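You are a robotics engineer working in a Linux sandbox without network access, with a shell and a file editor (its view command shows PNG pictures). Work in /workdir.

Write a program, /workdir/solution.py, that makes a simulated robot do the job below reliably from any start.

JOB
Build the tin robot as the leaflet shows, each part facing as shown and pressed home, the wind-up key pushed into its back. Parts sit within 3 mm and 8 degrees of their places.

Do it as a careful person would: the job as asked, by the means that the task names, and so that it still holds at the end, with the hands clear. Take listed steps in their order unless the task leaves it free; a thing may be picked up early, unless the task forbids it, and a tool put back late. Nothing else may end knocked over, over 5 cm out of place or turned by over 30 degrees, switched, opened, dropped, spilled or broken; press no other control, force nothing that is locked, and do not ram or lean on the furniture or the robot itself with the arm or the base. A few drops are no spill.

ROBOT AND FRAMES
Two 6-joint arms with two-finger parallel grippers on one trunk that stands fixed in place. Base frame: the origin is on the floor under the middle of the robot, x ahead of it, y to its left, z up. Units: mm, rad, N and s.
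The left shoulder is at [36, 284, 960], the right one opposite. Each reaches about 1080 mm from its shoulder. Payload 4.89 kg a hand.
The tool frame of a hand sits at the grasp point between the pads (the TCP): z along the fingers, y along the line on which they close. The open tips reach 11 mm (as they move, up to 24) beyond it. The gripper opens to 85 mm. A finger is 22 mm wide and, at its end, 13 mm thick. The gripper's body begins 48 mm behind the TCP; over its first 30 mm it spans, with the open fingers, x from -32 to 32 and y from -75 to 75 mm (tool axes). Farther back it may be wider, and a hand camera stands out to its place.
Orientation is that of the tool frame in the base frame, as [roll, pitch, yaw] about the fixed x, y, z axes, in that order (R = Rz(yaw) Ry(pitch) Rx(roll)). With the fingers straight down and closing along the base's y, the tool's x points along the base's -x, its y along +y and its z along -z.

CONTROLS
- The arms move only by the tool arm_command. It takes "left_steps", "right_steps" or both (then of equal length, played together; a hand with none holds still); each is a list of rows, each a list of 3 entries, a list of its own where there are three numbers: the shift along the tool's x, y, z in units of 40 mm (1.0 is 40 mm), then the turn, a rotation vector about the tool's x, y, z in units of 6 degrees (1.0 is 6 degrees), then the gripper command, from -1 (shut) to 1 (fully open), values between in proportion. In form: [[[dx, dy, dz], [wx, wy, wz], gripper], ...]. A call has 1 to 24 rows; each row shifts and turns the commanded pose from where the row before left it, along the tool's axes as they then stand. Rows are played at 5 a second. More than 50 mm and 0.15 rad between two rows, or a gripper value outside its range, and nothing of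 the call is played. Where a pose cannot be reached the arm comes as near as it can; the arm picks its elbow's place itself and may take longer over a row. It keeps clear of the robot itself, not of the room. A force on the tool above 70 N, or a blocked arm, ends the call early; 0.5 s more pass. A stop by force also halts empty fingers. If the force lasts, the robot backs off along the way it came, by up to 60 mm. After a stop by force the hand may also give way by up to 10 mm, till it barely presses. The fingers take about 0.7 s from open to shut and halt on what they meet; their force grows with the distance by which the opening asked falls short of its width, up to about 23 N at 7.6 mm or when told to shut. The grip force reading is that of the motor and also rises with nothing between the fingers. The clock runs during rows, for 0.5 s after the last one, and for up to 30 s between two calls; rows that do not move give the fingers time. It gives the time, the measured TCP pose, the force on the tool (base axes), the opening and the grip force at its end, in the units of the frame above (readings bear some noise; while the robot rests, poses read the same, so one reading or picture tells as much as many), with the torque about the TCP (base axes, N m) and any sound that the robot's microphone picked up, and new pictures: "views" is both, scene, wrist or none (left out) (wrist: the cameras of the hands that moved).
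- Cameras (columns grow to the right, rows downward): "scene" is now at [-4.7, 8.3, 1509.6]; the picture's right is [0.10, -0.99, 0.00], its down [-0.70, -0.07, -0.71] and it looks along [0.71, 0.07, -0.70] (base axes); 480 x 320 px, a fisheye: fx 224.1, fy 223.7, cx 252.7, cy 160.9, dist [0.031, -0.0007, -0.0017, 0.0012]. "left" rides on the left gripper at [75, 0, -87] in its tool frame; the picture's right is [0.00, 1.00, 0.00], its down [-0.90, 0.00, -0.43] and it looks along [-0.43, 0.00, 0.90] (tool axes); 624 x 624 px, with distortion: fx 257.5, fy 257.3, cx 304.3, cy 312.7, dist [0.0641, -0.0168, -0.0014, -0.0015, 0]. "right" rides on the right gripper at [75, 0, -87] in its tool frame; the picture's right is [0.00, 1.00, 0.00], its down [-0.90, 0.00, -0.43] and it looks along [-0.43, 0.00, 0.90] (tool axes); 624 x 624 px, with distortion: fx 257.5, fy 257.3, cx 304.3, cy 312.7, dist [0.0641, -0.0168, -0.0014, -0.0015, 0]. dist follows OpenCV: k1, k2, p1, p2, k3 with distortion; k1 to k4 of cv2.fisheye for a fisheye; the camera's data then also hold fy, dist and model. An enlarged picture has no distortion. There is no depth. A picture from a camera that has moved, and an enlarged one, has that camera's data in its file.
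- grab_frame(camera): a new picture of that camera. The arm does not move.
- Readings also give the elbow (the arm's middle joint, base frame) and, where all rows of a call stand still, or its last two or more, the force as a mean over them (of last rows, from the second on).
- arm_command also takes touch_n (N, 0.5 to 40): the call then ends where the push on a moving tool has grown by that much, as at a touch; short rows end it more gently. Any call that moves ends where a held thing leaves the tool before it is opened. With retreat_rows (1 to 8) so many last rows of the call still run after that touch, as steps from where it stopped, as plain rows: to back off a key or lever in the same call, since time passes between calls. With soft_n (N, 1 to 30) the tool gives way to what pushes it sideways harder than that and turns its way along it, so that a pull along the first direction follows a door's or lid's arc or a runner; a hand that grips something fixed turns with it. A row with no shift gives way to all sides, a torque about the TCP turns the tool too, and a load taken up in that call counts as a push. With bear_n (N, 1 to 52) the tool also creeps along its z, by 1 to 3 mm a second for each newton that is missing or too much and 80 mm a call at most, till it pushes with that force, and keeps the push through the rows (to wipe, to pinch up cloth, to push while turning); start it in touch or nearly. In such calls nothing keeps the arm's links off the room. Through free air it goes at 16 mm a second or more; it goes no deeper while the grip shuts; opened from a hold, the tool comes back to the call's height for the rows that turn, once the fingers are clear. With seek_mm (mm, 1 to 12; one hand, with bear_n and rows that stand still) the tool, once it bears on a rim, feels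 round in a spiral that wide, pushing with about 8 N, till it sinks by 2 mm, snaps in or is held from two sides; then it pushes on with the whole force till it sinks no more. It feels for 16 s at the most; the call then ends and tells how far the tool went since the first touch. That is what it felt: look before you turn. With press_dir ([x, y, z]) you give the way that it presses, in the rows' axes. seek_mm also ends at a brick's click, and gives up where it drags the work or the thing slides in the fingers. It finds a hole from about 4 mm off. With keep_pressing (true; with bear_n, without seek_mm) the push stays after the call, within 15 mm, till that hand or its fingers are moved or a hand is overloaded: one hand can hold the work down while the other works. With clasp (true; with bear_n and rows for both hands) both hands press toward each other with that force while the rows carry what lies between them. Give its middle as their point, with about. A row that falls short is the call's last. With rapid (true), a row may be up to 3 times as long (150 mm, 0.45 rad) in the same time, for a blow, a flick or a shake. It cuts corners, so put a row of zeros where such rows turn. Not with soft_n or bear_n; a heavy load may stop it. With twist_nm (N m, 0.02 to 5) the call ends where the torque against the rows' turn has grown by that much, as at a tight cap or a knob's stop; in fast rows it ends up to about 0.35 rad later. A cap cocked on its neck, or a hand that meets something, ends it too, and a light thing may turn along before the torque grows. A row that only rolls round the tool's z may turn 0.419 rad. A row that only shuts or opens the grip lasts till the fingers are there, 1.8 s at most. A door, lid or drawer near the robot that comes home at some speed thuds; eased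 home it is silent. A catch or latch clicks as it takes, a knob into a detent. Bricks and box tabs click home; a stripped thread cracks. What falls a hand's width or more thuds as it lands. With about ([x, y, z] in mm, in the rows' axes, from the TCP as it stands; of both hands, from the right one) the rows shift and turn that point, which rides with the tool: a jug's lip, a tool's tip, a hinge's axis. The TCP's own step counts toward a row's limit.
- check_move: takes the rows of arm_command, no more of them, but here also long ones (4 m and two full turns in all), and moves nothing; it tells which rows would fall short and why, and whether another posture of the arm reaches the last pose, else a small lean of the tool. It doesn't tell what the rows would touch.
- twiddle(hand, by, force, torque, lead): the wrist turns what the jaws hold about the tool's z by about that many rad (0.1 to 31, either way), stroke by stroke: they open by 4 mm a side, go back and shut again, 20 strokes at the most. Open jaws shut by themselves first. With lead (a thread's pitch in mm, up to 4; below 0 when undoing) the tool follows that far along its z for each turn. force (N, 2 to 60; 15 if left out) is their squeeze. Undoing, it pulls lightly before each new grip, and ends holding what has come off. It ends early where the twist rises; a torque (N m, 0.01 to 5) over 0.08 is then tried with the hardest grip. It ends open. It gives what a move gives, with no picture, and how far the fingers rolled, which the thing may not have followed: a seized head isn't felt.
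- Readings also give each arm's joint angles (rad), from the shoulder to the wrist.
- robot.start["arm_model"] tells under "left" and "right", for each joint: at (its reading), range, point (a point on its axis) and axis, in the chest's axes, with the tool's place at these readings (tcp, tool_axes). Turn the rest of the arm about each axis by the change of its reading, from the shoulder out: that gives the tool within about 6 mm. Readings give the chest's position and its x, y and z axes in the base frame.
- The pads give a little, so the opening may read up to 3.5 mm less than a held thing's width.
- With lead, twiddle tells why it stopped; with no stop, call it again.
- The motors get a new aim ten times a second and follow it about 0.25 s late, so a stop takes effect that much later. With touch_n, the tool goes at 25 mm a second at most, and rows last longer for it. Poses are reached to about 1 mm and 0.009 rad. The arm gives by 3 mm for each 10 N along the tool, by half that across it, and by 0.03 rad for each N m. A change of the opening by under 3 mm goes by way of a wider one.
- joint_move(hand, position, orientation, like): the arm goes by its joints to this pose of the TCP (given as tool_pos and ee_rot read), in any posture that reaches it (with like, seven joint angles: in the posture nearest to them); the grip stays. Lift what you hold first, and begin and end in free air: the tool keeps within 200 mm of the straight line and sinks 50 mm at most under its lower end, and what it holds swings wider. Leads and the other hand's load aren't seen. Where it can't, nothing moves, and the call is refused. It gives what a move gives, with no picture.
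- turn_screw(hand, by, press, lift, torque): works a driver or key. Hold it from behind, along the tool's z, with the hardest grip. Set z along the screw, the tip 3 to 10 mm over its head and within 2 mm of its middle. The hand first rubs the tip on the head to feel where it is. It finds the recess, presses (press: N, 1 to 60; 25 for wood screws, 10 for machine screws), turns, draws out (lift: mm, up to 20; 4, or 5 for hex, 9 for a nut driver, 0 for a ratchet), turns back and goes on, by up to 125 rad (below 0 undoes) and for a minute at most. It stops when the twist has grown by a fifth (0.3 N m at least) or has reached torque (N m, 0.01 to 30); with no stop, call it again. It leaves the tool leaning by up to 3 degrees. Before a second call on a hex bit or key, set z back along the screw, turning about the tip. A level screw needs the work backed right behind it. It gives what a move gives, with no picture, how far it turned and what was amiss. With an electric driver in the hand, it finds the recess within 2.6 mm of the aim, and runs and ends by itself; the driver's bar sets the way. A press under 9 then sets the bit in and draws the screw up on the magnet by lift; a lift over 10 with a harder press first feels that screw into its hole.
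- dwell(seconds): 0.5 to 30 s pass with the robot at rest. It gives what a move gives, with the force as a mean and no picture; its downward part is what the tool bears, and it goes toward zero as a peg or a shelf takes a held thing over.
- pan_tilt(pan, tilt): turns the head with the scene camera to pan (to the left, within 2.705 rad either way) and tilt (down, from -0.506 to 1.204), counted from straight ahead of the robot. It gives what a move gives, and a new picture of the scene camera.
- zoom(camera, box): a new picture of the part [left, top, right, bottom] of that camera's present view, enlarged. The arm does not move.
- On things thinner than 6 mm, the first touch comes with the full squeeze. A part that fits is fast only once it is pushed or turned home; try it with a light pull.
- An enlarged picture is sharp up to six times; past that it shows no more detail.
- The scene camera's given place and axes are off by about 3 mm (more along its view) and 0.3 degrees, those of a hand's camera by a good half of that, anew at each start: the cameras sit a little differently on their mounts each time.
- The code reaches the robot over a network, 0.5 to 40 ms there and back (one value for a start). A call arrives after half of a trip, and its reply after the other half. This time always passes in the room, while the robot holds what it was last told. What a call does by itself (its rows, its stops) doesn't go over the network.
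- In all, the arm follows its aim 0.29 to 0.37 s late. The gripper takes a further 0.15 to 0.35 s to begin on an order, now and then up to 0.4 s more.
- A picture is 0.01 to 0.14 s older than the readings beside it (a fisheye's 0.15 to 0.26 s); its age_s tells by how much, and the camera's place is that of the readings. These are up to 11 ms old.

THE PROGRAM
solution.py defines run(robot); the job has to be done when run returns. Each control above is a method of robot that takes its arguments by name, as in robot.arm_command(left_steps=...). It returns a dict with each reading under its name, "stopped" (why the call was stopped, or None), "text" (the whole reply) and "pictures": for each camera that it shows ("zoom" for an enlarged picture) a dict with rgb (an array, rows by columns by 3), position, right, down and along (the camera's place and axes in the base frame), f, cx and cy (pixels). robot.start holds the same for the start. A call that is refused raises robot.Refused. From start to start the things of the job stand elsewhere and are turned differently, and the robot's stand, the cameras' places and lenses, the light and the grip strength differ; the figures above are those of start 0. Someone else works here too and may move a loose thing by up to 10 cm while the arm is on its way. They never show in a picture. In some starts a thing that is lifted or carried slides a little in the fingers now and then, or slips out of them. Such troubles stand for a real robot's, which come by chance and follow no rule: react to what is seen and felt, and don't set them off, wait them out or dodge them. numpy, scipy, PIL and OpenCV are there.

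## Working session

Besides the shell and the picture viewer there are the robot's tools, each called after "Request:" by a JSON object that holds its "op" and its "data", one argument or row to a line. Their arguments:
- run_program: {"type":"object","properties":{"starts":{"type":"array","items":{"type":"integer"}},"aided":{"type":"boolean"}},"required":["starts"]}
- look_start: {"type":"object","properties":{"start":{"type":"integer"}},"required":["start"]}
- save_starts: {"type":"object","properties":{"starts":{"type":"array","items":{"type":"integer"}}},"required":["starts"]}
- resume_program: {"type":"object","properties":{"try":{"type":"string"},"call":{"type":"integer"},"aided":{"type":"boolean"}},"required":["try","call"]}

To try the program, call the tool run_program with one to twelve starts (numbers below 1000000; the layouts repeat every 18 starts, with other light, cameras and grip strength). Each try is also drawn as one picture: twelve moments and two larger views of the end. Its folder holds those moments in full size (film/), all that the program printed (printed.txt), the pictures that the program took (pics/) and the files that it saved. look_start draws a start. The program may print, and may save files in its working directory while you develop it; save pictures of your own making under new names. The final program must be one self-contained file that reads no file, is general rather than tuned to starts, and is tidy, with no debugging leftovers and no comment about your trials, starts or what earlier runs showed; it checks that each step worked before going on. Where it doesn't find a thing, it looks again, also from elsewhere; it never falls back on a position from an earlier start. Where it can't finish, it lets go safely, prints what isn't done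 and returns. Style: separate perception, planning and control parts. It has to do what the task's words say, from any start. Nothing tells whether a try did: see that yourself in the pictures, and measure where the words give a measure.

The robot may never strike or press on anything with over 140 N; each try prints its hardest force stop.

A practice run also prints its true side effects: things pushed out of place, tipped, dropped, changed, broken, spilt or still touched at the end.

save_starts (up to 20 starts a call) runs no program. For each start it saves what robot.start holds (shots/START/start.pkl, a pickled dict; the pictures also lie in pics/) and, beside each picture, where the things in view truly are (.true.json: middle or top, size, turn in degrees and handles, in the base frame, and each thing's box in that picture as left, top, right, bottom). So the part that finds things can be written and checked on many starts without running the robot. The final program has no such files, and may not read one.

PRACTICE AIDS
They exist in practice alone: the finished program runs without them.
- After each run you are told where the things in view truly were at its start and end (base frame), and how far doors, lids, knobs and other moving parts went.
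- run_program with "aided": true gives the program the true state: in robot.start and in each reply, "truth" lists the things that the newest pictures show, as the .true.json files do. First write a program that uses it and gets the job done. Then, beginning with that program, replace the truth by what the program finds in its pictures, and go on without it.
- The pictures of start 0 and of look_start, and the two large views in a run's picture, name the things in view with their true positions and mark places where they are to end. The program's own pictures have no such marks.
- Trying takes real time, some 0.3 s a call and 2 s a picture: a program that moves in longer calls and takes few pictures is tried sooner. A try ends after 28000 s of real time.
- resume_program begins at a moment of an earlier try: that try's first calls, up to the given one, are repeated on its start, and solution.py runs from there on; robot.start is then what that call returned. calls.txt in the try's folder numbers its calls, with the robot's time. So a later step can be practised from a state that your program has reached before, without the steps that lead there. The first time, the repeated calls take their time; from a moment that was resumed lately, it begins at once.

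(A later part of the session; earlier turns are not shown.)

```bash
cd /workdir && cat src/g_job.py
```

```text
# ---------------------------------------------------------------------- job

TILES = ((675, 410), (950, 410), (950, 140), (675, 140))
CAMERA_SLACK = (2.0, 2.0, 3.0, 0.006, 0.006, 0.006, 0.003)
CAMERA_DRIFT = (0.3, 0.3, 0.3, 0.002, 0.002, 0.002, 1e-4)
TOY_SLACK = (2, 2, 0.2, 2e-3, 2e-3, 0.04)
HELD_SLACK = (0.7, 0.5, 0.8, 0.008, 0.015, 0.015)
SLID_SLACK = (3, 0.5, 4, 0.01, 0.12, 0.02)
SEATED_SLACK = (0.4, 0.4, 3.4, 0.03, 0.03, 0.04)
KEY_SLACK = (0.7, 2.5, 0.8, 0.04, 0.1, 0.03)
PART_SEEN, TOY_SEEN, PART_KNOWN = 0.3, 0.24, 0.17
SIDE_YAWS = ((2.3, 1.9, 1.5), (0.8, 1.2, 0.3), (-0.8, -1.2, -0.3), (-2.3, -1.9, -1.5))
HOVER = 14.0
PATIENCE = 8


def overlook(point):
    """A tool pose from which the camera sees the table far around a point."""
    eye = (viewpoint(np.asarray(point, float), 0, np.radians(70), 400) @ CAMERA_IN_TOOL)[:3, 3]
    tool = tool_at((0, 0, 0), 0, np.radians(20))
    return shift(*eye - apply(tool, CAMERA_IN_TOOL[:3, 3])) @ tool


def around(point, radius):
    """A test of whether points lie within a distance of this one, seen from above."""
    return lambda points: norm((points - point)[..., :2], axis=-1) < radius


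class Traveller:
    """Gets the hands about, clear of the things and of each other."""

    def __init__(self, robot):
        self.body = Body(robot)
        self.hands = self.body.hands
        self.world = None

    def obstacles(self):
        return Boxes.join([self.world.obstacles(), OVER_PARTS])

    def route(self, hand, start, goal):
        """A free path, slower and over open table with a load; or None."""
        bulk = hand.other.bulk
        obstacles = Boxes.join([self.obstacles(), bulk])
        if (clearance(hand.name, goal, hand.carried, bulk) or 0) <= 8:
            return None
        pace, lanes = (25, self.world.lanes(start, goal, hand.load)) if hand.load else (45, ())
        return find_route(hand.name, start, goal, hand.carried, obstacles, pace, lanes)

    def travel(self, hand, goal, lift=False):
        """Go to a pose above the loose parts, if asked after rising straight up; returns whether there was a way."""
        rise = between(hand.tool, LIFT @ hand.tool, 25) if lift else []
        path = self.route(hand, rise[-1] if lift else hand.tool, goal)
        if path and hand.play(rise + rise[-1:] + path + [goal] * 2):
            raise Trouble(f'the {hand.name} hand was stopped on its way')
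        return bool(path)

    def go(self, hand, goal, lift=False):
        """Travel, with the other hand making way if need be."""
        if not (self.travel(hand, goal, lift) or self.park(hand.other) and self.travel(hand, goal, lift)):
            raise Trouble(f'the {hand.name} hand has no free way')

    def park(self, hand):
        goal = tool_at((560, hand.sign * 520, 1020))
        return np.abs(goal - hand.tool)[:3, 3].max() < 20 or self.travel(hand, goal)

    def can_stand(self, hand, tool):
        """Whether an empty hand has room to open at a pose, the other hand aside."""
        boxes = Boxes.join([hand.carried, hand_boxes(OPEN)])
        return strain(hand.name, tool) is not None and clearance(hand.name, tool, boxes, self.obstacles()) > 20

    def headroom(self, hand, tool):
        """How far above a pose the hand is clear of the toy and of whatever may stand on the table."""
        obstacles = Boxes.join([boxes_of(self.world.toy), OVER_PARTS])
        return next((z for z in range(0, 240, 4) if hand.carried.at(shift(z=z) @ tool).gap(obstacles) > 13.5), 0)

    def take_stand(self, hands, target, angles, distance, blockers):
        """Stand one of the hands where it sees a point, from the first of the angles (yaw, elevation) that serves."""
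        ring, options = lathe([(12, 4)], target, sides=8), []
        for rank, ((yaw, elevation), hand) in enumerate(itertools.product(angles, hands)):
            pose = viewpoint(target, yaw, elevation, distance)
            if self.can_stand(hand, pose):
                eye = (pose @ CAMERA_IN_TOOL)[:3, 3]
                hidden = sum(t.shape.hides(apply(inv(t.pose), ring), apply(inv(t.pose), eye)).sum() for t in blockers)
                options.append((rank / len(hands) + 2 * hidden, hand, pose))
        for _, hand, pose in sorted(options, key=lambda option: option[0]):
            if np.abs(pose - hand.tool)[:3, 3].max() < 15 or self.travel(hand, pose) or \
                    len(hands) > 1 and self.park(hand.other) and self.travel(hand, pose):
                hand.fingers(OPEN)
                return hand
        return None

    def nearest_first(self, point):
        return sorted(self.hands.values(), key=lambda hand: -hand.sign * point[1])


class Observer(Traveller):
    """Takes pictures from fitting places and keeps the world up to date with them."""

    surveyed = False

    def wide_views(self):
        """Pictures of the whole table, taken with both hands."""
        if self.world:
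            for hand in self.hands.values():
                self.go(hand, overlook((TILES[0][0], hand.sign * TILES[0][1], TABLE_Z)))
                hand.fingers(OPEN)
        views = []
        for x, y in TILES:
            points = {name: (x, hand.sign * y, TABLE_Z) for name, hand in self.hands.items()}
            self.body.together({name: overlook(point) for name, point in points.items()})
            views += [self.hands[name].look(point, 205) for name, point in points.items()]
        return views

    def close_view(self, thing, yaws, radius):
        """A list with a close picture of a loose part, taken toward one of the yaws; empty if no hand gets there."""
        angles = itertools.product(yaws, (0.7, 0.95))
        hand = self.take_stand(self.nearest_first(thing.middle), thing.middle, angles, 220, self.world.others(thing))
        return [hand.look(thing.middle, radius)] if hand else []

    def look_around(self):
        """Find everything anew; what is missing is sought from other sides as well."""
        views = self.wide_views()
        if not self.surveyed:
            self.survey(views)
        self.update(views)
        for contest in (False, True, False):
            self.search(views, contest)
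        for (x, y), side in itertools.product(TILES[::-1], SIDES):
            point, aside = np.array([x, side * y, TABLE_Z]), np.random.default_rng().choice(SIDES)
            angles = itertools.product((aside, -aside, aside / 2), (1.0, 0.8))
            if self.world.missing and (hand := self.take_stand(self.nearest_first(point), point, angles, 400, ())):
                self.search([hand.look(point, 190)])

    def survey(self, views):
        """Find the parts, correct both cameras on them, and tell fronts from backs."""
        self.world = world = World(Room(views))
        world.loose += find_parts(views, PARTS, world.room.holds)
        self.calibrate(views)
        self.calibrate(views + [view for hand in self.hands.values() for view in self.circle(hand)])
        for thing in world.loose:
            self.tell_front(thing)
        self.surveyed = True

    def calibrate(self, views):
        """Fit the loose parts and both cameras' errors together."""
        groups = [on_its_rest(thing, 5, 0.1) for thing in self.world.loose]
        fit(groups, views, camera_slack=CAMERA_SLACK, reach=4.0, gap=2.0)
        for view in views:
            self.hands[view.camera].error = view.error

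    def circle(self, hand):
        """Close pictures of one large part from several sides, or of another if that one is gone."""
        def stands(thing):
            poses = [viewpoint(thing.middle, yaw, elevation, distance) for yaw, elevation, distance in
                     ((np.pi / 2, 0.95, 190), (0, 0.7, 200), (-np.pi / 2, 0.95, 190), (np.pi, 1.15, 250))]
            poses = [pose for pose in poses if self.can_stand(hand, pose)]
            return sorted(poses, key=lambda pose: solve_arm(hand.name, pose)[0][5])

        views, large = [], [thing for thing in self.world.loose if thing.kind not in ROUND]
        large.sort(key=lambda thing: -len(stands(thing)) - thing.shape.radius / 50 - hand.sign * thing.middle[1] / 400)
        for target in large[:3]:
            for pose in stands(target):
                self.go(hand, pose)
                view = hand.look(target.middle, 100)
                if polish(Thing(target.kind, target.pose), [view], self.world.others(target)) < 0.45:
                    break
                views.append(view)
            else:
                break
        return views

    def tell_front(self, thing):
        """Look squarely at a part that is nearly alike in front and behind; returns whether no doubt is left."""
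        if thing.kind not in BADGES or thing.front_known or not thing.upright:
            return True
        others, ways = self.world.others(thing), (thing, turned_round(thing))
        for asides in ((0.2, -0.2), (0.7, -0.7), (1.1, -1.1)):
            yaws = [yaw_of(thing.pose) - side * np.pi / 2 + aside for aside in asides for side in SIDES]
            for view in self.close_view(thing, yaws, 2 * thing.shape.radius):
                for way in ways:
                    polish(way, [view], others)
                lead = badge_evidence(ways[0], view, others) - badge_evidence(ways[1], view, others)
                if abs(lead) > DECISIVE:
                    thing.pose, thing.front_known = ways[int(lead < 0)].pose, True
                    return True
        return False

    def update(self, views):
        """Measure the toy again, and forget the loose parts that are no longer in their places."""
        def tried(stand):
            toy = Group(toy_at(stand, len(world.toy)), (6, 6, 0.01, 1e-4, 1e-4, 0.1))
            seek(toy, views, world.loose)
            fit([toy], views, world.loose, reach=0.9, gap=2.0)
            return toy.share, toy.things

        world = self.world
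        world.hunches.clear()
        if len(world.toy) == 1:
            world.loose.append(world.toy.pop())
        if world.toy:
            fits = [tried(on_table(*world.stand[:2, 3], yaw_of(world.stand)))]
            if fits[0][0] < PART_SEEN:
                seeds = [p for view in views for p in proposals(view, ['feet'], around(world.stand[:3, 3], 160))]
                seeds.sort(key=lambda seed: -seed[0])
                fits += [tried(feet.pose @ turn(z=flip)) for _, feet in seeds[:5] for flip in (0, np.pi)]
            world.toy = max(fits, key=lambda found: found[0])[1]
        world.loose = [thing for thing in world.loose if polish(thing, views, world.others(thing)) > 0.55]

    def search(self, views, contest=False):
        """Look for the missing parts, if asked also where loose ones are believed to be."""
        world = self.world
        known = world.toy + world.hunches + ([] if contest else world.loose)
        for find in find_parts(views, world.missing.elements(), world.room.holds, known, toppled=True):
            self.examine(find)

    def examine(self, find):
        """Make out from all round what lies where a part seems to be, and how it lies."""
        world = self.world
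        world.loose = [thing for thing in world.loose if not overlaps(find, [thing])]
        close = [view for yaws in SIDE_YAWS for view in self.close_view(find, yaws, max(75, 2 * find.shape.radius))]
        thing, sureness = identify(close, sorted(world.missing), around(find.middle, 55), world.things)
        if sureness > PART_KNOWN and lies_within(thing, world.room.holds):
            world.loose.append(thing)
            self.tell_front(thing)
        else:
            world.hunches.append(find)

    def sight(self, hand, thing):
        """Measure a part on the table from close by; one that is not there is forgotten."""
        view, group = hand.look(thing.middle, thing.shape.radius + 18), on_its_rest(thing, 2.0, 0.05)
        seek(group, [view], self.world.things, 600)
        fit([group], [view], self.world.things, reach=0.5)
        if group.share < PART_SEEN:
            self.world.loose.remove(thing)
            raise Trouble(f'the {thing.kind} is not where it should be')

    def watch(self, hand, step):
        """Stand a free hand where its camera sees a step's seat from the side."""
        seat = (self.world.stand @ withdrawn(step, step.depth))[:3, 3]
        azimuths = (100, 85, 70) if step.kind == 'key' else (45, 60, 30, 75)
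        angles = np.radians(list(itertools.product(azimuths, (20, 32)))) * (-hand.sign, 1)
        self.take_stand([hand], seat, angles, 290, self.world.loose)

    def toy_group(self, step):
        """The toy, set level about a step's seat, as a group that may have slid, most of all along a sideways push."""
        world, seat = self.world, step.seat[:3, 3]
        stand = on_table(*apply(world.stand, seat)[:2], yaw_of(world.stand)) @ shift(-seat[0], -seat[1])
        world.toy = toy_at(stand, len(world.toy))
        return Group(world.toy, np.add(TOY_SLACK, (0, 2 * step.side[1], 0, 0, 0, 0)), stand)

    def line_up(self, hand, step):
        """Measure the toy and a hand's load with both cameras."""
        load, toy = hand.load, self.toy_group(step)
        load.pose = hand.tool @ hand.hold
        point = ((self.world.stand @ withdrawn(step, step.depth - 10))[:3, 3] + load.middle) / 2
        radius = max(60, norm(load.middle - point) + load.shape.radius + 8)
        views = [each.look(point, radius) for each in (hand, hand.other)]
        blockers, part = self.world.things + [load], Group([load], HELD_SLACK, hand.tool)
        seek(toy, views, blockers, 600)
        seek(part, views, blockers, 600)
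        fit([toy, part], views, blockers, CAMERA_DRIFT, reach=0.9)
        slid = Group([Thing(load.kind, load.pose)], SLID_SLACK, hand.tool @ shift(z=fingertip(hand.width) - 8))
        seek(slid, views, self.world.things)
        fit([slid], views, self.world.things, reach=0.9)
        if slid.share > part.share + 0.05:
            part, load.pose = slid, slid.things[0].pose
        if toy.share < TOY_SEEN or part.share < PART_SEEN:
            raise Trouble(f'the toy or the held {load.kind} is not as expected')
        hand.hold = inv(hand.tool) @ load.pose
        if faces_away(load, views, self.world.things):
            load.front_known = False
            raise Trouble(f'the held {load.kind} faces the wrong way')

    def offsets(self, views, indices):
        """How these parts of the toy are shifted and turned about their middles, in the toy's axes; None if unseen."""
        def tried(step, thing, roll):
            centre = shift(*thing.middle) @ turn(z=yaw_of(world.stand))
            guess = centre @ shift(*np.multiply(step.side, 1.5)) @ turn(y=roll)
            copy = Thing(thing.kind, guess @ inv(centre) @ thing.pose)
            part = Group([copy], KEY_SLACK if step.kind == 'key' else SEATED_SLACK, guess)
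            seek(part, views, world.others(thing), 900)
            fit([part], views, world.others(thing), reach=0.9)
            return part.share, inv(centre) @ copy.pose @ inv(thing.pose) @ centre

        world, toy, results = self.world, self.toy_group(STEPS[indices[0]]), []
< truncated lines 288-343 >
...shift(z=z) @ tool, pace) for z, pace in legs), touch_n=3)
        if hand.tool[2, 3] > tool[2, 3] + 14:
            hand.glide((LIFT @ tool, 20))
            return False
        thing.pose = shift(*(hand.tool - tool)[:2, 3]) @ pose
        hand.let_go(hand.grasp.opening, LIFT[2, 3])
        if thing.resting:
            self.world.loose.append(thing)
            self.sight(hand, thing)
        else:
            self.look_around()
        return True

    def move(self, thing, grasp, pose):
        """Take a part and set it down at a pose; one that was righted is examined again."""
        toppled = not thing.upright
        if not self.put_down(self.take(thing, grasp), pose):
            raise Trouble(f'something stands where the {thing.kind} was to go')
        if toppled and thing.upright and thing in self.world.loose:
            self.examine(thing)

    def nudge(self, thing):
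        """Push a part that cannot be taken, or made out, a little aside, and look how it lies then."""
        plan = self.world.plan_nudge(thing)
        if not plan:
            raise Trouble(f'there is no way to get at the {thing.kind}')
        name, start, end = plan
        hand = self.hands[name]
        hand.fingers(0)
        self.go(hand, LIFT @ start)
        if not hand.glide((shift(z=LIFT[2, 3] - 8) @ start, 12), (start, 5), touch_n=4):
            hand.glide((end, 5), touch_n=8)
        hand.rise(LIFT[2, 3])
        self.world.loose = [other for other in self.world.loose if other is not thing]
        self.look_around()

    def set_free(self, hand):
        """Get a hand that met trouble up into free air, and empty."""
        if height := self.headroom(hand, hand.tool):
            hand.rise(height)
        if not hand.load:
            return
        hand.load.pose, blocked = hand.tool @ hand.hold, []
        spots = self.world.free_spots(hand.load, laid(hand.load.kind, hand.grasp.pose))
        for pose in itertools.chain.from_iterable(spots):
            room = access(hand.name, pose @ inv(hand.hold), hand.grasp.opening, self.world.obstacles())
            if room > 6 and all(norm((pose - other)[:2, 3]) > 90 for other in blocked):
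                if self.put_down(hand, pose, lift=False):
                    return
                blocked.append(pose)
        hand.glide((shift(z=TABLE_Z - hand.tool[2, 3]) @ hand.tool, 5), touch_n=3)
        hand.let_go(hand.grasp.opening, LIFT[2, 3])

    def clear_site(self):
        for thing in self.world.in_the_way():
            if plan := self.world.plan_betterment(thing):
                self.move(*plan)


class Builder(Handler):
    """Carries out the steps in their order, checking each."""

    def __init__(self, robot):
        super().__init__(robot)
        self.doubts = set()

    def loose(self, kind):
        """The loose parts of a kind, upright ones first; with none, something that may be one is nudged."""
        for hunch in [hunch for hunch in self.world.hunches if hunch.kind == kind][:1]:
            if not any(thing.kind == kind for thing in self.world.loose):
                self.nudge(hunch)
        parts = [thing for thing in self.world.loose if thing.kind == kind]
        if not parts:
            raise Trouble(f'the {kind} is not to be seen')
        return sorted(parts, key=lambda thing: not thing.upright)

    def make_handier(self, thing):
        if plan := self.world.plan_betterment(thing):
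            self.move(*plan)
        else:
            self.nudge(thing)

    def lay_foundation(self):
        """Stand the foot unit on the site, facing the robot."""
        world = self.world
        for _ in range(5):
            feet, = self.loose('feet')
            off = inv(world.site) @ feet.pose
            if norm(off[:3, 3]) < 10 and norm(rotvec(off)) < 0.1:
                world.loose.remove(feet)
                world.toy.append(feet)
                return
            askew = [world.site @ turn(z=yaw) for yaw in YAWS[1:]]
            if plan := world.plan_move(feet, np.eye(4), [[world.site], askew]):
                self.move(feet, *plan)
            else:
                self.make_handier(feet)
        raise Trouble('the foot unit cannot be brought to the site')

    def fetch(self, step):
        """Take a part for a step, first standing it up or moving it to a better place if need be."""
        for _ in range(5):
            parts = self.loose(step.kind)
            options = [(cost, thing, grasp) for thing in parts if self.tell_front(thing)
                       for cost, grasp in self.world.fitting_grasps(thing, step)]
            if options:
                _, thing, grasp = min(options, key=lambda option: option[0])
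                self.watch(self.hands[grasp.hand].other, step)
                return self.take(thing, grasp)
            self.make_handier(parts[0])
        raise Trouble(f'the {step.kind} cannot be gripped for fitting')

    def aim(self, hand, step, distance):
        """The tool pose that holds the load so far short of its seat; a panel keeps off the chest till it is low."""
        off = shift(y=-4) if step.kind == 'panel' and distance > step.depth + 8 else np.eye(4)
        return self.world.stand @ off @ withdrawn(step, distance) @ inv(hand.hold)

    def short(self, hand, step):
        """How far a hand's load is short of its seat."""
        return (inv(self.world.stand) @ hand.tool @ hand.hold - step.seat)[:3, 3] @ step.side

    def present(self, hand, step):
        """Bring the load to just before its seat."""
        hover = self.aim(hand, step, step.depth + HOVER)
        height = self.headroom(hand, hover) if step.side[2] else 0
        self.go(hand, shift(z=height) @ hover, lift=True)
        if height:
            hand.glide((shift(z=height - 4) @ hover, 12), (hover, 5), touch_n=4)
        self.watch(hand.other, step)

    def lower_in(self, hand, step):
        """Ease the load down into its seat, nudging it past a rim; returns whether it is well in."""
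        enough = min(step.depth - 3, 9) if step.catch else 4
        for _ in range(3):
            stages = ((step.depth - 3, 1.5), (2.5, 4), (-0.7, 1.5))
            hand.glide(*((self.aim(hand, step, distance), pace) for distance, pace in stages
                         if distance < self.short(hand, step) - 0.5), touch_n=3)
            before = self.short(hand, step)
            if before > enough:
                hand.bear(6)
            if not enough < self.short(hand, step) < before - 2:
                break
        return self.short(hand, step) <= enough

    def slide_in(self, hand, step):
        """Push the load in from the side, looking between stages as the toy may slide; returns whether it is home."""
        for distance in (step.depth / 2, -1, -1):
            hand.glide((self.aim(hand, step, distance), 2), touch_n=3)
            self.line_up(hand, step)
            if not 1.2 < self.short(hand, step) < step.depth - 14:
                break
        return self.short(hand, step) < 2.2

    def insert(self, hand, step):
        """Line the load up and put it in, or else draw it back; returns whether it is in."""
        done = False
        try:
            self.line_up(hand, step)
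            hand.settle(self.aim(hand, step, step.depth + 3))
            done = self.lower_in(hand, step) if step.side[2] else self.slide_in(hand, step)
        finally:
            way = step.depth + HOVER - self.short(hand, step)
            if not done and hand.load and way > 2:
                hand.glide((shift(*self.world.stand[:3, :3] @ step.side * way) @ hand.tool, 6))
        return done

    def fit_part(self, step):
        """Fetch a part, put it in and press it home; returns the hand, now empty."""
        hand = self.fetch(step)
        self.present(hand, step)
        self.body.sounds.clear()
        if not any(self.insert(hand, step) for _ in range(3)):
            raise Trouble(f'the {step.kind} does not go in')
        for force in (7, 12, 15):
            if force <= step.catch and ('snap' not in self.body.sounds or self.unlatched(self.built + 1)):
                hand.bear(force)
        self.world.toy = toy_at(self.world.stand, len(self.world.toy) + 1)
        hand.let_go(hand.grasp.width + 12, 50)
        return hand

    def push(self, step, force=0):
        """Tap a part of the toy down with the fingertips, and bear on it if a force is given; returns the hand."""
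        width, tools = pushes(step)
        options = [(hand, self.world.stand @ tool) for hand in self.hands.values() for tool in tools]
        hand, tool = min(options, key=lambda option: strain(option[0].name, option[1]) or np.inf)
        hand.asked = width
        height = max(self.headroom(hand, tool), 28)
        self.go(hand, shift(z=height) @ tool)
        hand.glide((shift(z=height - 4) @ tool, 12), (shift(z=10) @ tool, 4), (shift(z=-12) @ tool, 2), touch_n=3)
        if force:
            hand.bear(force)
        hand.glide((shift(z=height) @ tool, 12))
        return hand

    def secure(self, hand, step):
        """See that the toy's newest part is home, pushing it if need be; returns whether it is, or None if unseen."""
        forces = [0, 0.7 * step.catch, step.catch] if step.catch else [6] * step.side[2]
        while (short := self.inspect(hand.other)) is not None:
            home = short < 2 and ('snap' in self.body.sounds or not step.catch)
            if home or not forces:
                return home
            hand = self.push(step, forces.pop(0))
        return None

    def do_step(self):
        """Add the leaflet's next part to the toy, and see that it sits."""
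        world, index = self.world, len(self.world.toy)
        step, home = STEPS[index], None
        if step.kind in world.missing:
            # A part that slipped may have fallen into its seat.
            world.toy = toy_at(world.stand, index + 1)
            home = self.secure(self.nearest_first((world.stand @ step.seat)[:3, 3])[0], step)
            del world.toy[index + (home is not None):]
        if home is None:
            home = self.secure(self.fit_part(step), step)
        if home is None:
            del world.toy[index:]
            self.look_around()
            if step.kind not in world.missing or len(world.toy) < index:
                raise Trouble(f'the {step.kind} did not stay in its seat')
            world.toy = toy_at(world.stand, index + 1)
        if not home:
            self.doubts.add(index)
        if 'pop' in self.body.sounds:
            self.relatch()

    def unlatched(self, count):
        """How many catches of a toy of so many parts do not hold, by what was heard."""
        return max(sum(step.catch > 0 for step in STEPS[:count]) - self.body.latched, 0)

    def relatch(self):
        """Tap the parts in turn till every catch has taken; hard pressing would only spring others."""
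        for force, step in itertools.product((0, 8, 0), exposed_catches(self.built)):
            if self.unlatched(self.built):
                self.push(step, min(force, step.catch or force))

    def press_bow(self, hand, height):
        """Press the key's bow on a hand's side down to a height above the key's seat."""
        tool = self.world.stand @ bow_press(hand.sign, height)
        above = shift(z=22) @ tool
        hand.asked = 0
        self.go(hand, above @ shift(z=-70))
        if not hand.glide((above, 6), (shift(z=8) @ tool, 3), touch_n=3):
            hand.settle(shift(z=8) @ tool)
            hand.glide((tool, 0.7), touch_n=3)
        hand.glide((above, 4), (above @ shift(z=-70), 12))

    def level_key(self):
        """Set the key's bows level, as the jolts of later steps roll it on its shaft."""
        hand, height = self.hands[HANDS[0]], 3.4
        for attempt in range(8):
            offset, = self.offsets([self.side_view(hand.other, KEY)], [KEY])
            if offset is None or abs(roll := rotvec(offset)[1]) < 0.06:
                return
            if attempt:
                height -= np.clip(9 * roll * hand.sign, -1.5, 1.5)
            hand = max(self.hands.values(), key=lambda each: each.sign * roll)
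            self.watch(hand.other, STEPS[KEY])
            self.press_bow(hand, height)

    def review(self):
        """Look at the finished toy from both sides, and note what is out of its seat, askew or facing backward."""
        middle, views = apply(self.world.stand, (0, 0, 120)), []
        for hand, azimuths in zip(self.hands.values(), ((-40, -55), (95, 80))):
            if self.take_stand([hand], middle, np.radians(list(itertools.product(azimuths, (20, 32)))), 340, ()):
                views.append(hand.look(middle, 135))
        indices = [k for k in range(1, len(STEPS)) if PARTS[k] not in ('motor', 'collar')]
        for k, offset in zip(indices, self.offsets(views, indices)):
            thing = self.world.toy[k]
            amiss = offset is not None and (offset[:3, 3] @ STEPS[k].side > 3 or norm(rotvec(offset)) > np.radians(8))
            if amiss or faces_away(thing, views, self.world.others(thing)):
                self.doubts.add(k)

    def work(self, mistrust):
        """Build on from whatever state things are in; with mistrust, the next part is made out anew."""
        if self.world:
            for hand in self.hands.values():
                self.set_free(hand)
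            if mistrust:
                self.world.loose = [thing for thing in self.world.loose if thing.kind not in PARTS[self.built:][:1]]
        self.look_around()
        if self.world.site is None:
            self.world.choose_site()
        self.clear_site()
        if not self.world.toy:
            self.lay_foundation()
        while len(self.world.toy) < len(STEPS):
            self.do_step()
        self.relatch()
        self.level_key()
        self.review()

    @property
    def built(self):
        return len(self.world.toy) if self.world else 0

    def build(self):
        """Work till the toy is done, or till trouble has come too often at one step; then withdraw and report."""
        troubles = collections.Counter()
        try:
            while troubles[self.built] < PATIENCE:
                try:
                    self.work(mistrust=troubles[self.built] > 1)
                    break
                except (Trouble, ValueError) as trouble:
                    print(f'Trouble: {trouble}.')
                    troubles[self.built] += 1
        finally:
            hands = self.hands.values() if self.world else ()
            for action, hand in itertools.product((self.set_free, self.park), hands):
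                with contextlib.suppress(Trouble):
                    action(hand)
            print(f'Not fitted: {", ".join(PARTS[self.built:]) or "nothing"}.')
            print(f'Fitted, but in doubt: {", ".join(PARTS[k] for k in sorted(self.doubts)) or "nothing"}.')
            print(f'Catches not heard to hold: {self.unlatched(self.built)}.')


def run(robot):
    Builder(robot).build()
```

```bash
cd /workdir && cat src/f_control.py && grep -n "panel" src/a_shapes.py
```

```text
# ------------------------------------------------------------------ control

class Trouble(Exception):
    """A step did not go as planned."""


class Hand:
    """One arm with its gripper and camera. Its load, if any, has the pose hold in the tool frame."""

    def __init__(self, body, name):
        self.body, self.name, self.sign = body, name, 1 if name == 'left' else -1
        self.lens = body.robot.start['pictures'][name]
        self.error, self.offset, self.looks = np.zeros(7), np.zeros(3), 0
        self.asked = OPEN
        self.load = self.hold = self.grasp = None

    def reading(self, name):
        return self.body.state[f'{self.name}_{name}']

    @property
    def other(self):
        return self.body.hands[HANDS[self.name == HANDS[0]]]

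    @property
    def tool(self):
        """The tool's pose as read, brought in line with the camera's."""
        pose = shift(*self.offset + self.reading('tool_pos'))
        pose[:3, :3] = Rotation.from_euler('xyz', self.reading('ee_rot')).as_matrix()
        return pose

    @property
    def width(self):
        return self.reading('grip_width')

    @property
    def carried(self):
        """Boxes round the hand and its load, in the tool frame."""
        if self.load:
            return Boxes.join([hand_boxes(round(self.width)), PART_BOXES[self.load.kind].at(self.hold)])
        return Boxes.join([hand_boxes(round(self.width)), hand_boxes(round(self.asked))])

    @property
    def bulk(self):
        """Ample boxes round the forearm, the hand and its load."""
        solved = solve_arm(self.name, self.tool)
        boxes = Boxes.join([self.carried.at(self.tool), *(solved[1:] if solved else ())])
        return Boxes(boxes.centres, boxes.axes, boxes.halves + 14)

    def check_load(self):
        """Notice a load that has left the fingers, or that hangs in them by a thinner place."""
        load = self.load
        if load and self.width < self.grasp.width - 5:
            top = apply(self.hold, load.shape.points)[:, 2].min()
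            self.hold = shift(z=max(fingertip(self.width) - 3 - top, 0)) @ self.hold
            self.load, self.grasp = load if self.width > 1.5 else None, self.grasp._replace(width=self.width)
            raise Trouble(f'the {load.kind} slipped')

    def rows(self, path):
        """The rows of an arm command that lead through these poses."""
        rows, before, gripper = [], self.tool, 2 * self.asked / OPEN - 1
        for pose in path:
            step = inv(before) @ pose
            rows.append([(step[:3, 3] / 40).tolist(), (rotvec(step) / np.radians(6)).tolist(), gripper])
            before = pose
        return rows

    def play(self, path, **options):
        """Follow a path; returns why the arm stopped early, or None."""
        while path:
            stopped = self.body.command({self.name: self.rows(path[:24])}, **options)
            if stopped:
                return stopped
            path = path[24:] and between(self.tool, path[24]) + path[25:]
        return None

    def glide(self, *legs, **options):
        """Go straight and compliantly along legs, each a pose and the mm a row."""
        path = [self.tool]
        for pose, step in legs:
            path += between(path[-1], pose, step)
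        return self.play(path[1:], soft_n=30, **options)

    def rise(self, height):
        self.glide((shift(z=height) @ self.tool, 20))

    def settle(self, target, within=0.45):
        """Correct the tool's pose till it reads as the target."""
        for _ in range(3):
            off = inv(target) @ self.tool
            if norm(off[:2, 3]) < within and abs(off[2, 3]) < 2 * within and norm(rotvec(off)) < 0.01:
                break
            self.glide((target, 12))

    def fingers(self, width):
        self.asked = float(np.clip(width, 0, OPEN))
        if abs(self.width - self.asked) > 1:
            self.play([self.tool] * 2)

    def let_go(self, width, height):
        """Open the fingers so wide, and rise clear of the load."""
        self.load = None
        self.fingers(width)
        self.rise(height)

    def bear(self, force, rows=5, **options):
        """Press along the tool's z."""
        self.play([self.tool] * rows, bear_n=force, **options)

    def look(self, point, radius):
        """An enlarged picture of the ball around a point."""
        local = apply(inv(self.tool @ CAMERA_IN_TOOL), point)
        flat = local[:2] / max(local[2], 20)
        k1, k2 = self.lens['dist'][:2]
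        spread = min(flat @ flat, 2.0)
        bent = flat * (1 + k1 * spread + k2 * spread ** 2)
        size = len(self.lens['rgb'])
        half = int(np.clip(radius / max(local[2], 20) * self.lens['f'] * np.sqrt(1 + spread), size / 12, size / 2 - 1))
        pixel = bent * self.lens['f'] + (self.lens['cx'], self.lens['cy'])
        u, v = np.clip(pixel, half, size - half).astype(int).tolist()
        reply = self.body.call('zoom', camera=self.name, box=[u - half, v - half, u + half, v + half])
        picture = reply['pictures']['zoom']
        self.looks += 1
        self.offset = self.offset + (picture['position'] - (self.tool @ CAMERA_IN_TOOL)[:3, 3]) / self.looks
        hands = [(hand.name, hand.tool, hand.width) for hand in self.body.hands.values()]
        return View(picture, self.name, self.error, hands)


class Body:
    """The robot with its latest readings, the sounds heard lately, and the count of catches that hold."""

    def __init__(self, robot):
        self.robot, self.state, self.sounds, self.latched = robot, robot.start, set(), 0
        self.hands = {name: Hand(self, name) for name in HANDS}

    def call(self, control, **arguments):
        """Use one of the robot's controls, and note what was heard: a catch snaps as it takes, pops as it lets go."""
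        try:
            reply = getattr(self.robot, control)(**arguments)
        except self.robot.Refused as refusal:
            raise Trouble(f'a call was refused: {refusal}') from refusal
        heard = re.findall(r'\w+', ' '.join(re.findall(r'heard:(.*)', reply['text'])))
        self.sounds.update(heard)
        self.latched += heard.count('snap') - heard.count('pop')
        return reply

    def command(self, rows, **options):
        """Play rows for one or both hands; returns why the arms stopped early, or None."""
        self.state = self.call('arm_command', **{name + '_steps': r for name, r in rows.items()}, **options)
        for hand in self.hands.values():
            hand.check_load()
        return self.state['stopped']

    def together(self, goals):
        """Move both hands straight to their goals through open air."""
        paths = {name: between(self.hands[name].tool, goal) for name, goal in goals.items()}
        count = max(map(len, paths.values())) + 2
        for first in range(0, count, 24):
            rows = {name: self.hands[name].rows((path + path[-1:] * count)[first:min(first + 24, count)])
                    for name, path in paths.items()}
            if self.command(rows):
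                raise Trouble('an arm was stopped in open air')
246:def panel_shape():
303:    'chest': chest_shape(), 'panel': panel_shape(), 'key': key_shape(), 'yoke': yoke_shape(),
```

```bash
cd /workdir && sed -n 225,275p src/a_shapes.py && sed -n 285,346p src/g_job.py && grep -c "did not find" runs/04[23]*/printed.txt
```

```text
        solids += [('black', block((s * 20.8, s * 31.7), (-21.5, 21.5), (14, 24), 1.2)),
                   ('black', block((-23, 23), (s * 15, s * 21.5), (14, 24), 1.2))]
    return Shape(solids, [oblong(21.3, 15.5, 24, 1), *(circle(4.5, 0, (s * 22, 0, 0), side=-1) for s in SIDES)])


def motor_shape():
    drum = [(x, s * y, z) for x in (-12.7, 12.7) for s in SIDES for y, z in ((5.2, 44), (3.1, 45.6), (0.1, 46.3))]
    solids = [('brass', block((-19.9, 19.9), (-13.9, 13.9), (0, 44))), ('black', np.array(drum))]
    return Shape(solids, [circle(3.55, s * 13.9, (0, 0, 30.2), 'y', s) for s in SIDES])


def chest_shape():
    solids = [('steel', block((-27.3, 27.3), (-31.5, -25), (10, 12)))]
    for s in SIDES:
        solids += [('green', block((-35, 35), (s * 25, s * 22.3), (0, 62))),
                   ('green', block((s * 35, s * 32.3), (-22.3, 22.3), (0, 62))),
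                   ('steel', block((s * 24.6, s * 27.3), (-29, -25), (12, 35.5))),
                   ('steel', block((s * 20.8, s * 27.3), (-31.5, -29), (12, 35.5)))]
    return Shape(solids, [circle(r, 25.4, (0, 0, 30), 'y') for r in (7.1, 4.2)])


def panel_shape():
    solids = [('cream', block((-24, 24), (-3.1, 0), (0, 42))),
              ('cream', block((-20.1, 20.1), (-13.6, -1), (0, 42.1), 1.5))]
    solids += [('black', lathe([(7, -14.1), (7, -13)], (s * 9.5, 0, 30), 'y')) for s in SIDES]
    solids += [(colour, lathe([(3.15, -14.6), (3.15, -13)], (x, 0, 11), 'y', 12))
               for x, colour in ((-11, 'red'), (0, 'yellow'), (11, 'green'))]
    return Shape(solids)


def key_shape():
    solids = [('brass', lathe([(8, 0), (8, 18)], (0, 0, 7), 'y', 6)),
              ('steel', lathe([(1.9, -34), (2.9, -33), (2.9, 0)], (0, 0, 7), 'y', 16))]
    solids += [('brass', lathe([(9.9, 5), (9.9, 9)], (s * 9.5, 25, 0))) for s in SIDES]
    return Shape(solids, [circle(4.45, 7 + 2 * up, (s * 9.5, 25, 0), side=up) for s in SIDES for up in SIDES])


def yoke_shape():
    arrow = [(x, y, z) for z in (29, 30.2) for x, y in ((0, -24), (-8.2, -16.7), (8.2, -16.7))]
    solids = [('black', block((-38.6, 38.6), (-24.9, 24.9), (22.3, 30), 0.8)),
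              ('steel', block((-5.2, 5.2), (-5.2, 5.2), (28, 50.6), 1)),
              ('yellow', block((-11.1, 11.1), (-25.2, -24), (22.9, 29.6))),
              ('yellow', np.array(arrow))]
    for s in SIDES:
        solids += [('black', block((s * 36, s * 39), (-13.8, 13.8), (0, 23))),
                   ('black', block((s * 36, s * 64.1), (-13.8, 13.8), (0, 5), 0.5)),
                   ('steel', block((s * 48.6, s * 56.2), (-3.8, 3.8), (3, 15), 1))]
    return Shape(solids)


def arm_shape():
            return part.share, inv(centre) @ copy.pose @ inv(thing.pose) @ centre

        world, toy, results = self.world, self.toy_group(STEPS[indices[0]]), []
        seek(toy, views, world.things, 600)
        fit([toy], views, world.things, reach=0.9, gap=1.5)
        for k in indices:
            rolls = np.linspace(-0.8, 0.8, 9) if k == KEY else (0,)
            share, offset = max((tried(STEPS[k], world.toy[k], roll) for roll in rolls), key=lambda found: found[0])
            results.append(offset if share >= PART_SEEN else None)
        return results

    def side_view(self, hand, index):
        """A picture of a part of the toy from a hand's side."""
        self.watch(hand, STEPS[index])
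        thing = self.world.toy[index]
        return hand.look(thing.middle, max(60, thing.shape.radius + 20))

    def inspect(self, watcher):
        """How far the toy's newest part is short of its seat, or None; in doubt the other hand looks as well."""
        index, views = len(self.world.toy) - 1, []
        for hand in (watcher, watcher.other):
            views.append(self.side_view(hand, index))
            offset, = self.offsets(views, [index])
            short = None if offset is None else offset[:3, 3] @ STEPS[index].side
            if short is not None and short < 1.5:
                break
        return short


class Handler(Observer):
    """Takes parts from the table and sets them down."""

    def take(self, thing, grasp):
        """Measure a part from above and shut the fingers on it; returns the hand."""
        hand = self.hands[grasp.hand]
        thing.pose, hand.asked = grasp.pose, grasp.opening
        self.go(hand, LIFT @ thing.pose @ grasp.grip)
        self.sight(hand, thing)
        tool = thing.pose @ grasp.grip
        if hand.glide((shift(z=LIFT[2, 3] - 8) @ tool, 12), (tool, 5), touch_n=6):
            raise Trouble(f'something is in the way of the {thing.kind}')
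        hand.settle(tool, 0.8)
        self.world.loose.remove(thing)
        for width in (grasp.width - 10, 0) if grasp.width > 30 else (0,):
            hand.fingers(width)
            if not -3.5 < hand.width - grasp.width < 2.5:
                hand.fingers(grasp.opening)
                self.world.misses.append(grasp.grip)
                raise Trouble(f'the fingers did not find the {thing.kind}')
        missed = (inv(hand.tool) @ tool)[:3, 3]
        hand.load, hand.grasp, hand.hold = thing, grasp, shift(missed[0], 0, missed[2]) @ inv(grasp.grip)
        return hand

    def put_down(self, hand, pose, lift=True):
        """Lower the load to a pose on the table and let go; returns False if something else is there."""
        thing, tool = hand.load, pose @ inv(hand.hold)
        self.go(hand, LIFT @ tool, lift)
        legs = ((LIFT[2, 3] - 8, 12), (8, 5), (-30, 2))
        hand.glide(*((shift(z=z) @ tool, pace) for z, pace in legs), touch_n=3)
        if hand.tool[2, 3] > tool[2, 3] + 14:
            hand.glide((LIFT @ tool, 20))
            return False
runs/042_start18/printed.txt:0
runs/042_start21/printed.txt:0
runs/042_start27/printed.txt:0
runs/042_start33/printed.txt:0
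runs/043_start19/printed.txt:0
runs/043_start20/printed.txt:1
runs/043_start22/printed.txt:2
runs/043_start28/printed.txt:0
runs/043_start29/printed.txt:0
```

```bash
cd /workdir && ls runs/043_start22 && head -5 runs/043_start22/calls.txt | cut -c1-300 && cat runs/043_start22/printed.txt
```

```text
calls.txt
film
film.png
pics
printed.txt
solution.py
1 2.5 s arm_command
2 2.5 s zoom
3 2.6 s zoom
4 5.1 s arm_command
5 5.1 s zoom
Trouble: the fingers did not find the panel.
Trouble: the fingers did not find the panel.
Trouble: the key does not go in.
Trouble: the head slipped.
Not fitted: nothing.
Fitted, but in doubt: nothing.
Catches not heard to hold: 0.
```

```bash
cd /workdir && cat build.sh && cat dev/trace.py | head -80 && ./build.sh dev
```

```text
#!/bin/bash
# build.sh [dev [python lines]]: concatenates src into solution.py, with "dev" also the tracing harness
cd /workdir; cat src/[a-z]_*.py > dev/core.py; cp dev/core.py solution.py
if [ "$1" = dev ]; then cat dev/trace.py >> solution.py; shift; for l in "$@"; do if [ -f "$l" ]; then cat "$l"; else echo "$l"; fi; done >> solution.py; fi
python3 -m py_compile solution.py


# ---- development harness (not part of the final program)
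import pickle, time, traceback, os, copy
np.set_printoptions(precision=1, suppress=True, linewidth=200)
RESUME = None
STOP_AFTER = None
_B = [None]; _N = [0]; _PIC = [0]; _TAG = ['']
_out = open('trace.txt', 'w')
def say(*a):
    b = _B[0]
    print(f"[{b.body.state['time']:.0f} c{_N[0]}]" if b else '', *a, file=_out, flush=True)
def P(p): return f'{p[:3,3]} r{np.degrees(rotvec(p))}'
class Counting:
    def __init__(s, r): s._r = r; s.start = r.start; s.Refused = r.Refused
    def __getattr__(s, n):
        f = getattr(s._r, n)
        def g(**k):
            _N[0] += 1; rep = f(**k)
            if n != 'zoom':
                extra = [l[:50] for l in rep['text'].split('\n') if not any(x in l for x in ('_tool_pos', '_ee_rot', '_ft_force', '_torque', '_grip_width', '_grasp_force', 'joint angles', '_elbow', 'chest ', 'head pan', 'time:', 'mean force', 'joints allow', 'stops so far'))]
                if extra or rep['stopped'] or 'bear_n' in k:
                    h = 'left' if 'left_steps' in k else 'right'
                    say('   >', h[0], {a: b for a, b in k.items() if 'steps' not in a}, np.array(rep[h + '_ft_force']), 'w', rep[h + '_grip_width'], 'z', rep[h + '_tool_pos'][2], ' | '.join(extra), '' if not rep['stopped'] or rep['stopped'][:20] in rep['text'] else rep['stopped'])
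            return rep
        return g
_look = Hand.look
def look(self, point, radius):
    v = _look(self, point, radius); v.n = _PIC[0]; _PIC[0] += 1
    d = norm((self.tool @ CAMERA_IN_TOOL)[:3, 3] - v.given[:3, 3])
    if d > 1.6: say('   moving picture', v.n, round(d, 2))
    dump(v, []); return v
Hand.look = look
def dump(v, things):
    os.makedirs('v', exist_ok=True)
    pickle.dump((_TAG[0], dict(rgb=cv2.imencode('.jpg', v.rgb, [1, 97, cv2.IMWRITE_JPEG_SAMPLING_FACTOR, cv2.IMWRITE_JPEG_SAMPLING_FACTOR_444])[1], given=v.given, gf=v.given_focal, c=v.centre, hands=v.hands, camera=v.camera, error=v.error), [(t.kind, t.pose) for t in things]), open(f'v/{v.n}.pkl', 'wb'))
_seek = seek
def seek(group, views, *a, **k):
    if not hasattr(group, 'p0'): group.p0 = group.things[0].pose
    return _seek(group, views, *a, **k)
_fit = fit
def fit(groups, views, *a, **k):
    for g in groups:
        if not hasattr(g, 'p0'): g.p0 = g.things[0].pose
    _fit(groups, views, *a, **k)
    if len(groups) > 3:
        say('  calib', {v.camera: f'{v.error[:3]} {np.degrees(v.error[3:6]).round(2).tolist()} {1000*v.error[6]:.1f}' for v in views}, 'shares', ' '.join(f'{g.things[0].kind[:3]}{g.share*100:.0f}' for g in groups))
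    else:
        say('  fit', _TAG[0], [v.n for v in views], ' | '.join(f'{g.things[-1].kind if len(g.things)==1 else "toy"} {g.share:.2f}/{g.length:.0f} {P(inv(g.frame) @ g.things[0].pose @ inv(g.p0) @ g.frame)}' for g in groups))
    for v in views: dump(v, [t for g in groups for t in g.things])
def wrapm(name, before=None, after=None):
    f = getattr(Builder, name)
    def g(self, *a, **k):
        old = _TAG[0]; _TAG[0] = name
        if before: before(self, *a, **k)
        try: r = f(self, *a, **k)
        except Trouble as e:
            if not getattr(e, 'said', 0): say('TROUBLE in', name, e); e.said = 1
            raise
        finally: _TAG[0] = old
        if after: after(self, r, *a, **k)
        return r
    setattr(Builder, name, g)
def save(self, name):
    st = dict(world=self.world, hands={n: {k: v for k, v in h.__dict__.items() if k != 'body'} for n, h in self.hands.items()}, extra={k: v for k, v in self.__dict__.items() if k not in ('body', 'hands', 'world') and k[0] != '_'}, n=_N[0])
    class Pk(pickle.Pickler):
        def reducer_override(s, o):
            if type(o).__name__ in ('World', 'Room', 'Thing', 'Boxes'): return _blank, (type(o).__name__,), o.__dict__
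            if type(o).__name__ in ('Grasp', 'Step'): return _tuple, (type(o).__name__, tuple(o))
            return NotImplemented
        def persistent_id(s, o): return o.__name__ if o is _blank or o is _tuple else None
    Pk(open(f's{_N[0]}.pkl', 'wb')).dump(st); say('== state', name, f'call {_N[0]} cpu {time.process_time():.0f}')
def _blank(n): return globals()[n].__new__(globals()[n])
def _tuple(n, t): return globals()[n](*t)
def load(self, path):
    class Up(pickle.Unpickler):
        def persistent_load(s, n): return globals()[n]
    st = Up(open(path, 'rb')).load(); self.world = st['world']; self.__dict__.update(st['extra']); _N[0] = st['n']
    for n, d in st['hands'].items(): self.hands[n].__dict__.update(d)
class Stop(BaseException): pass
```

Request:
{"op": "run_program", "data": {
  "starts": [22]
}}

```text
start 22: the program ran to its end; ended at 1348 s after 620 calls; force stops 0; side effects: none; picture: runs/044_start22/film.png
truly, at the start (base frame, mm): robot foot unit middle [807.0, 95.0, 781.0], turned -117.0 degrees; ribbed leg middle [646.0, 64.0, 767.0], turned 155.0 degrees; ribbed leg middle [727.0, -177.0, 767.0], turned 163.0 degrees; clockwork motor middle [921.0, -375.0, 762.0], turned 162.0 degrees; dial panel middle [806.0, -402.0, 761.0], turned 32.0 degrees; wind-up key middle [825.0, -27.0, 747.0], turned 98.0 degrees; neck collar middle [699.0, -46.0, 744.0], turned 30.0 degrees; toe lamp middle [664.0, -255.0, 747.0], turned 60.0 degrees; toe lamp middle [698.0, 65.0, 747.0], turned -120.0 degrees; hip block middle [653.0, 276.0, 752.0], turned 19.0 degrees; chest shell middle [815.0, 225.0, 771.0], turned -143.0 degrees; shoulder yoke middle [923.0, 42.0, 765.0], turned -99.0 degrees; claw arm middle [924.0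, 194.0, 752.0], turned 93.0 degrees; claw arm middle [855.0, -293.0, 752.0], turned -113.0 degrees; robot head middle [618.0, -50.0, 761.0], turned 176.0 degrees; head beacon middle [898.0, -238.0, 749.0], turned 95.0 degrees
truly, at the end (base frame, mm): robot foot unit middle [686.0, -42.0, 781.0], turned -99.0 degrees; ribbed leg middle [696.0, -22.0, 783.0], turned -151.0 degrees; ribbed leg middle [688.0, -64.0, 783.0], turned -138.0 degrees; dial panel middle [660.0, -38.0, 859.0], turned -100.0 degrees; wind-up key middle [718.0, -46.0, 855.0], turned -98.0 degrees; neck collar middle [692.0, -42.0, 901.0], turned 44.0 degrees; toe lamp middle [665.0, -16.0, 763.0], turned 59.0 degrees; toe lamp middle [658.0, -60.0, 763.0], turned -123.0 degrees; hip block middle [691.0, -43.0, 822.0], turned -100.0 degrees; chest shell middle [689.0, -42.0, 857.0], turned -100.0 degrees; shoulder yoke middle [692.0, -43.0, 892.0], turned -100.0 degrees; claw arm middle [658.0, -90.0, 884.0], turned -100.0 degrees; claw arm middle [675.0, 12.0, 884.0], turned -99.0 degrees; robot head middle [692.0, -43.0, 927.0], turned -100.0 degrees; head beacon middle [692.0, -43.0, 951.0], turned 160.0 degrees; aerial middle [695.0, -25.0, 960.0], turned 97.0 degrees
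Trouble: the hip slipped.
Trouble: the key does not go in.
Trouble: the toy or the held key is not as expected.
Trouble: the aerial slipped.
Trouble: the aerial is not where it should be.
Not fitted: nothing.
Fitted, but in doubt: nothing.
Catches not heard to hold: 0.
parts 18 time 1347.9 calls 620 cpu 222
```

```bash
cd /workdir && grep -n "calib\|TROUBLE\|== state" runs/044_start22/trace.txt | cut -c1-260 | head -60
```

```text
1:[10 c12]   calib {'left': '[-0.2  0.   1.4] [-0.11, -0.02, -0.07] -0.8', 'right': '[-1.  -2.2 -0.5] [-0.28, 0.34, 0.04] 0.1'} shares hip55 col72 arm49 fee59 che47 key38 bea62 aer72 mot66 arm39 hea45 aer62 leg46 lam68 leg36 pan56 lam67 yok52
2:[62 c27]   calib {'left': '[-1.2 -0.2  1.6] [-0.15, 0.08, -0.01] -1.0', 'right': '[ 0.8 -3.  -0.7] [-0.37, 0.19, -0.0] 2.2'} shares hip54 col61 arm50 fee55 che45 key39 bea59 aer71 mot65 arm39 hea47 aer62 leg39 lam59 leg35 pan56 lam63 yok50
20:[149 c62] == state foundation call 62 cpu 37
27:[178 c73] == state 1 lamp call 73 cpu 39
40:[209 c90] == state 2 lamp call 90 cpu 41
53:[240 c107] == state 3 leg call 107 cpu 43
64:[276 c123] == state 4 leg call 123 cpu 46
74:[303 c136] == state 5 hip call 136 cpu 49
80:[322 c144] TROUBLE in go the hip slipped
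81:[322 c144] == state look_around call 144 cpu 49
111:[394 c170] == state 5 hip call 170 cpu 83
122:[427 c186] == state 6 motor call 186 cpu 86
132:[458 c203] == state 7 chest call 203 cpu 89
144:[495 c222] == state 8 panel call 222 cpu 95
154:[533 c239] == state 9 key call 239 cpu 98
173:[592 c273] TROUBLE in do_step the key does not go in
177:[608 c279] == state look_around call 279 cpu 108
186:[658 c305] == state 9 key call 305 cpu 117
194:[697 c323] TROUBLE in line_up the toy or the held key is not as expected
198:[715 c330] == state look_around call 330 cpu 121
227:[756 c353] == state 9 key call 353 cpu 150
249:[810 c374] == state 10 yoke call 374 cpu 157
267:[866 c399] == state 11 arm call 399 cpu 162
278:[896 c416] == state 12 arm call 416 cpu 166
298:[972 c449] == state 13 collar call 449 cpu 170
308:[1003 c466] == state 14 head call 466 cpu 173
322:[1038 c485] == state 15 beacon call 485 cpu 177
335:[1073 c502] == state 16 aerial call 502 cpu 179
340:[1090 c508] TROUBLE in go the aerial slipped
343:[1106 c514] TROUBLE in put_down the aerial is not where it should be
344:[1106 c514] == state look_around call 514 cpu 180
398:[1149 c539] == state 16 aerial call 539 cpu 193
409:[1186 c554] == state 17 aerial call 554 cpu 196
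527:[1348 c620] == state end call 620 cpu 222
```

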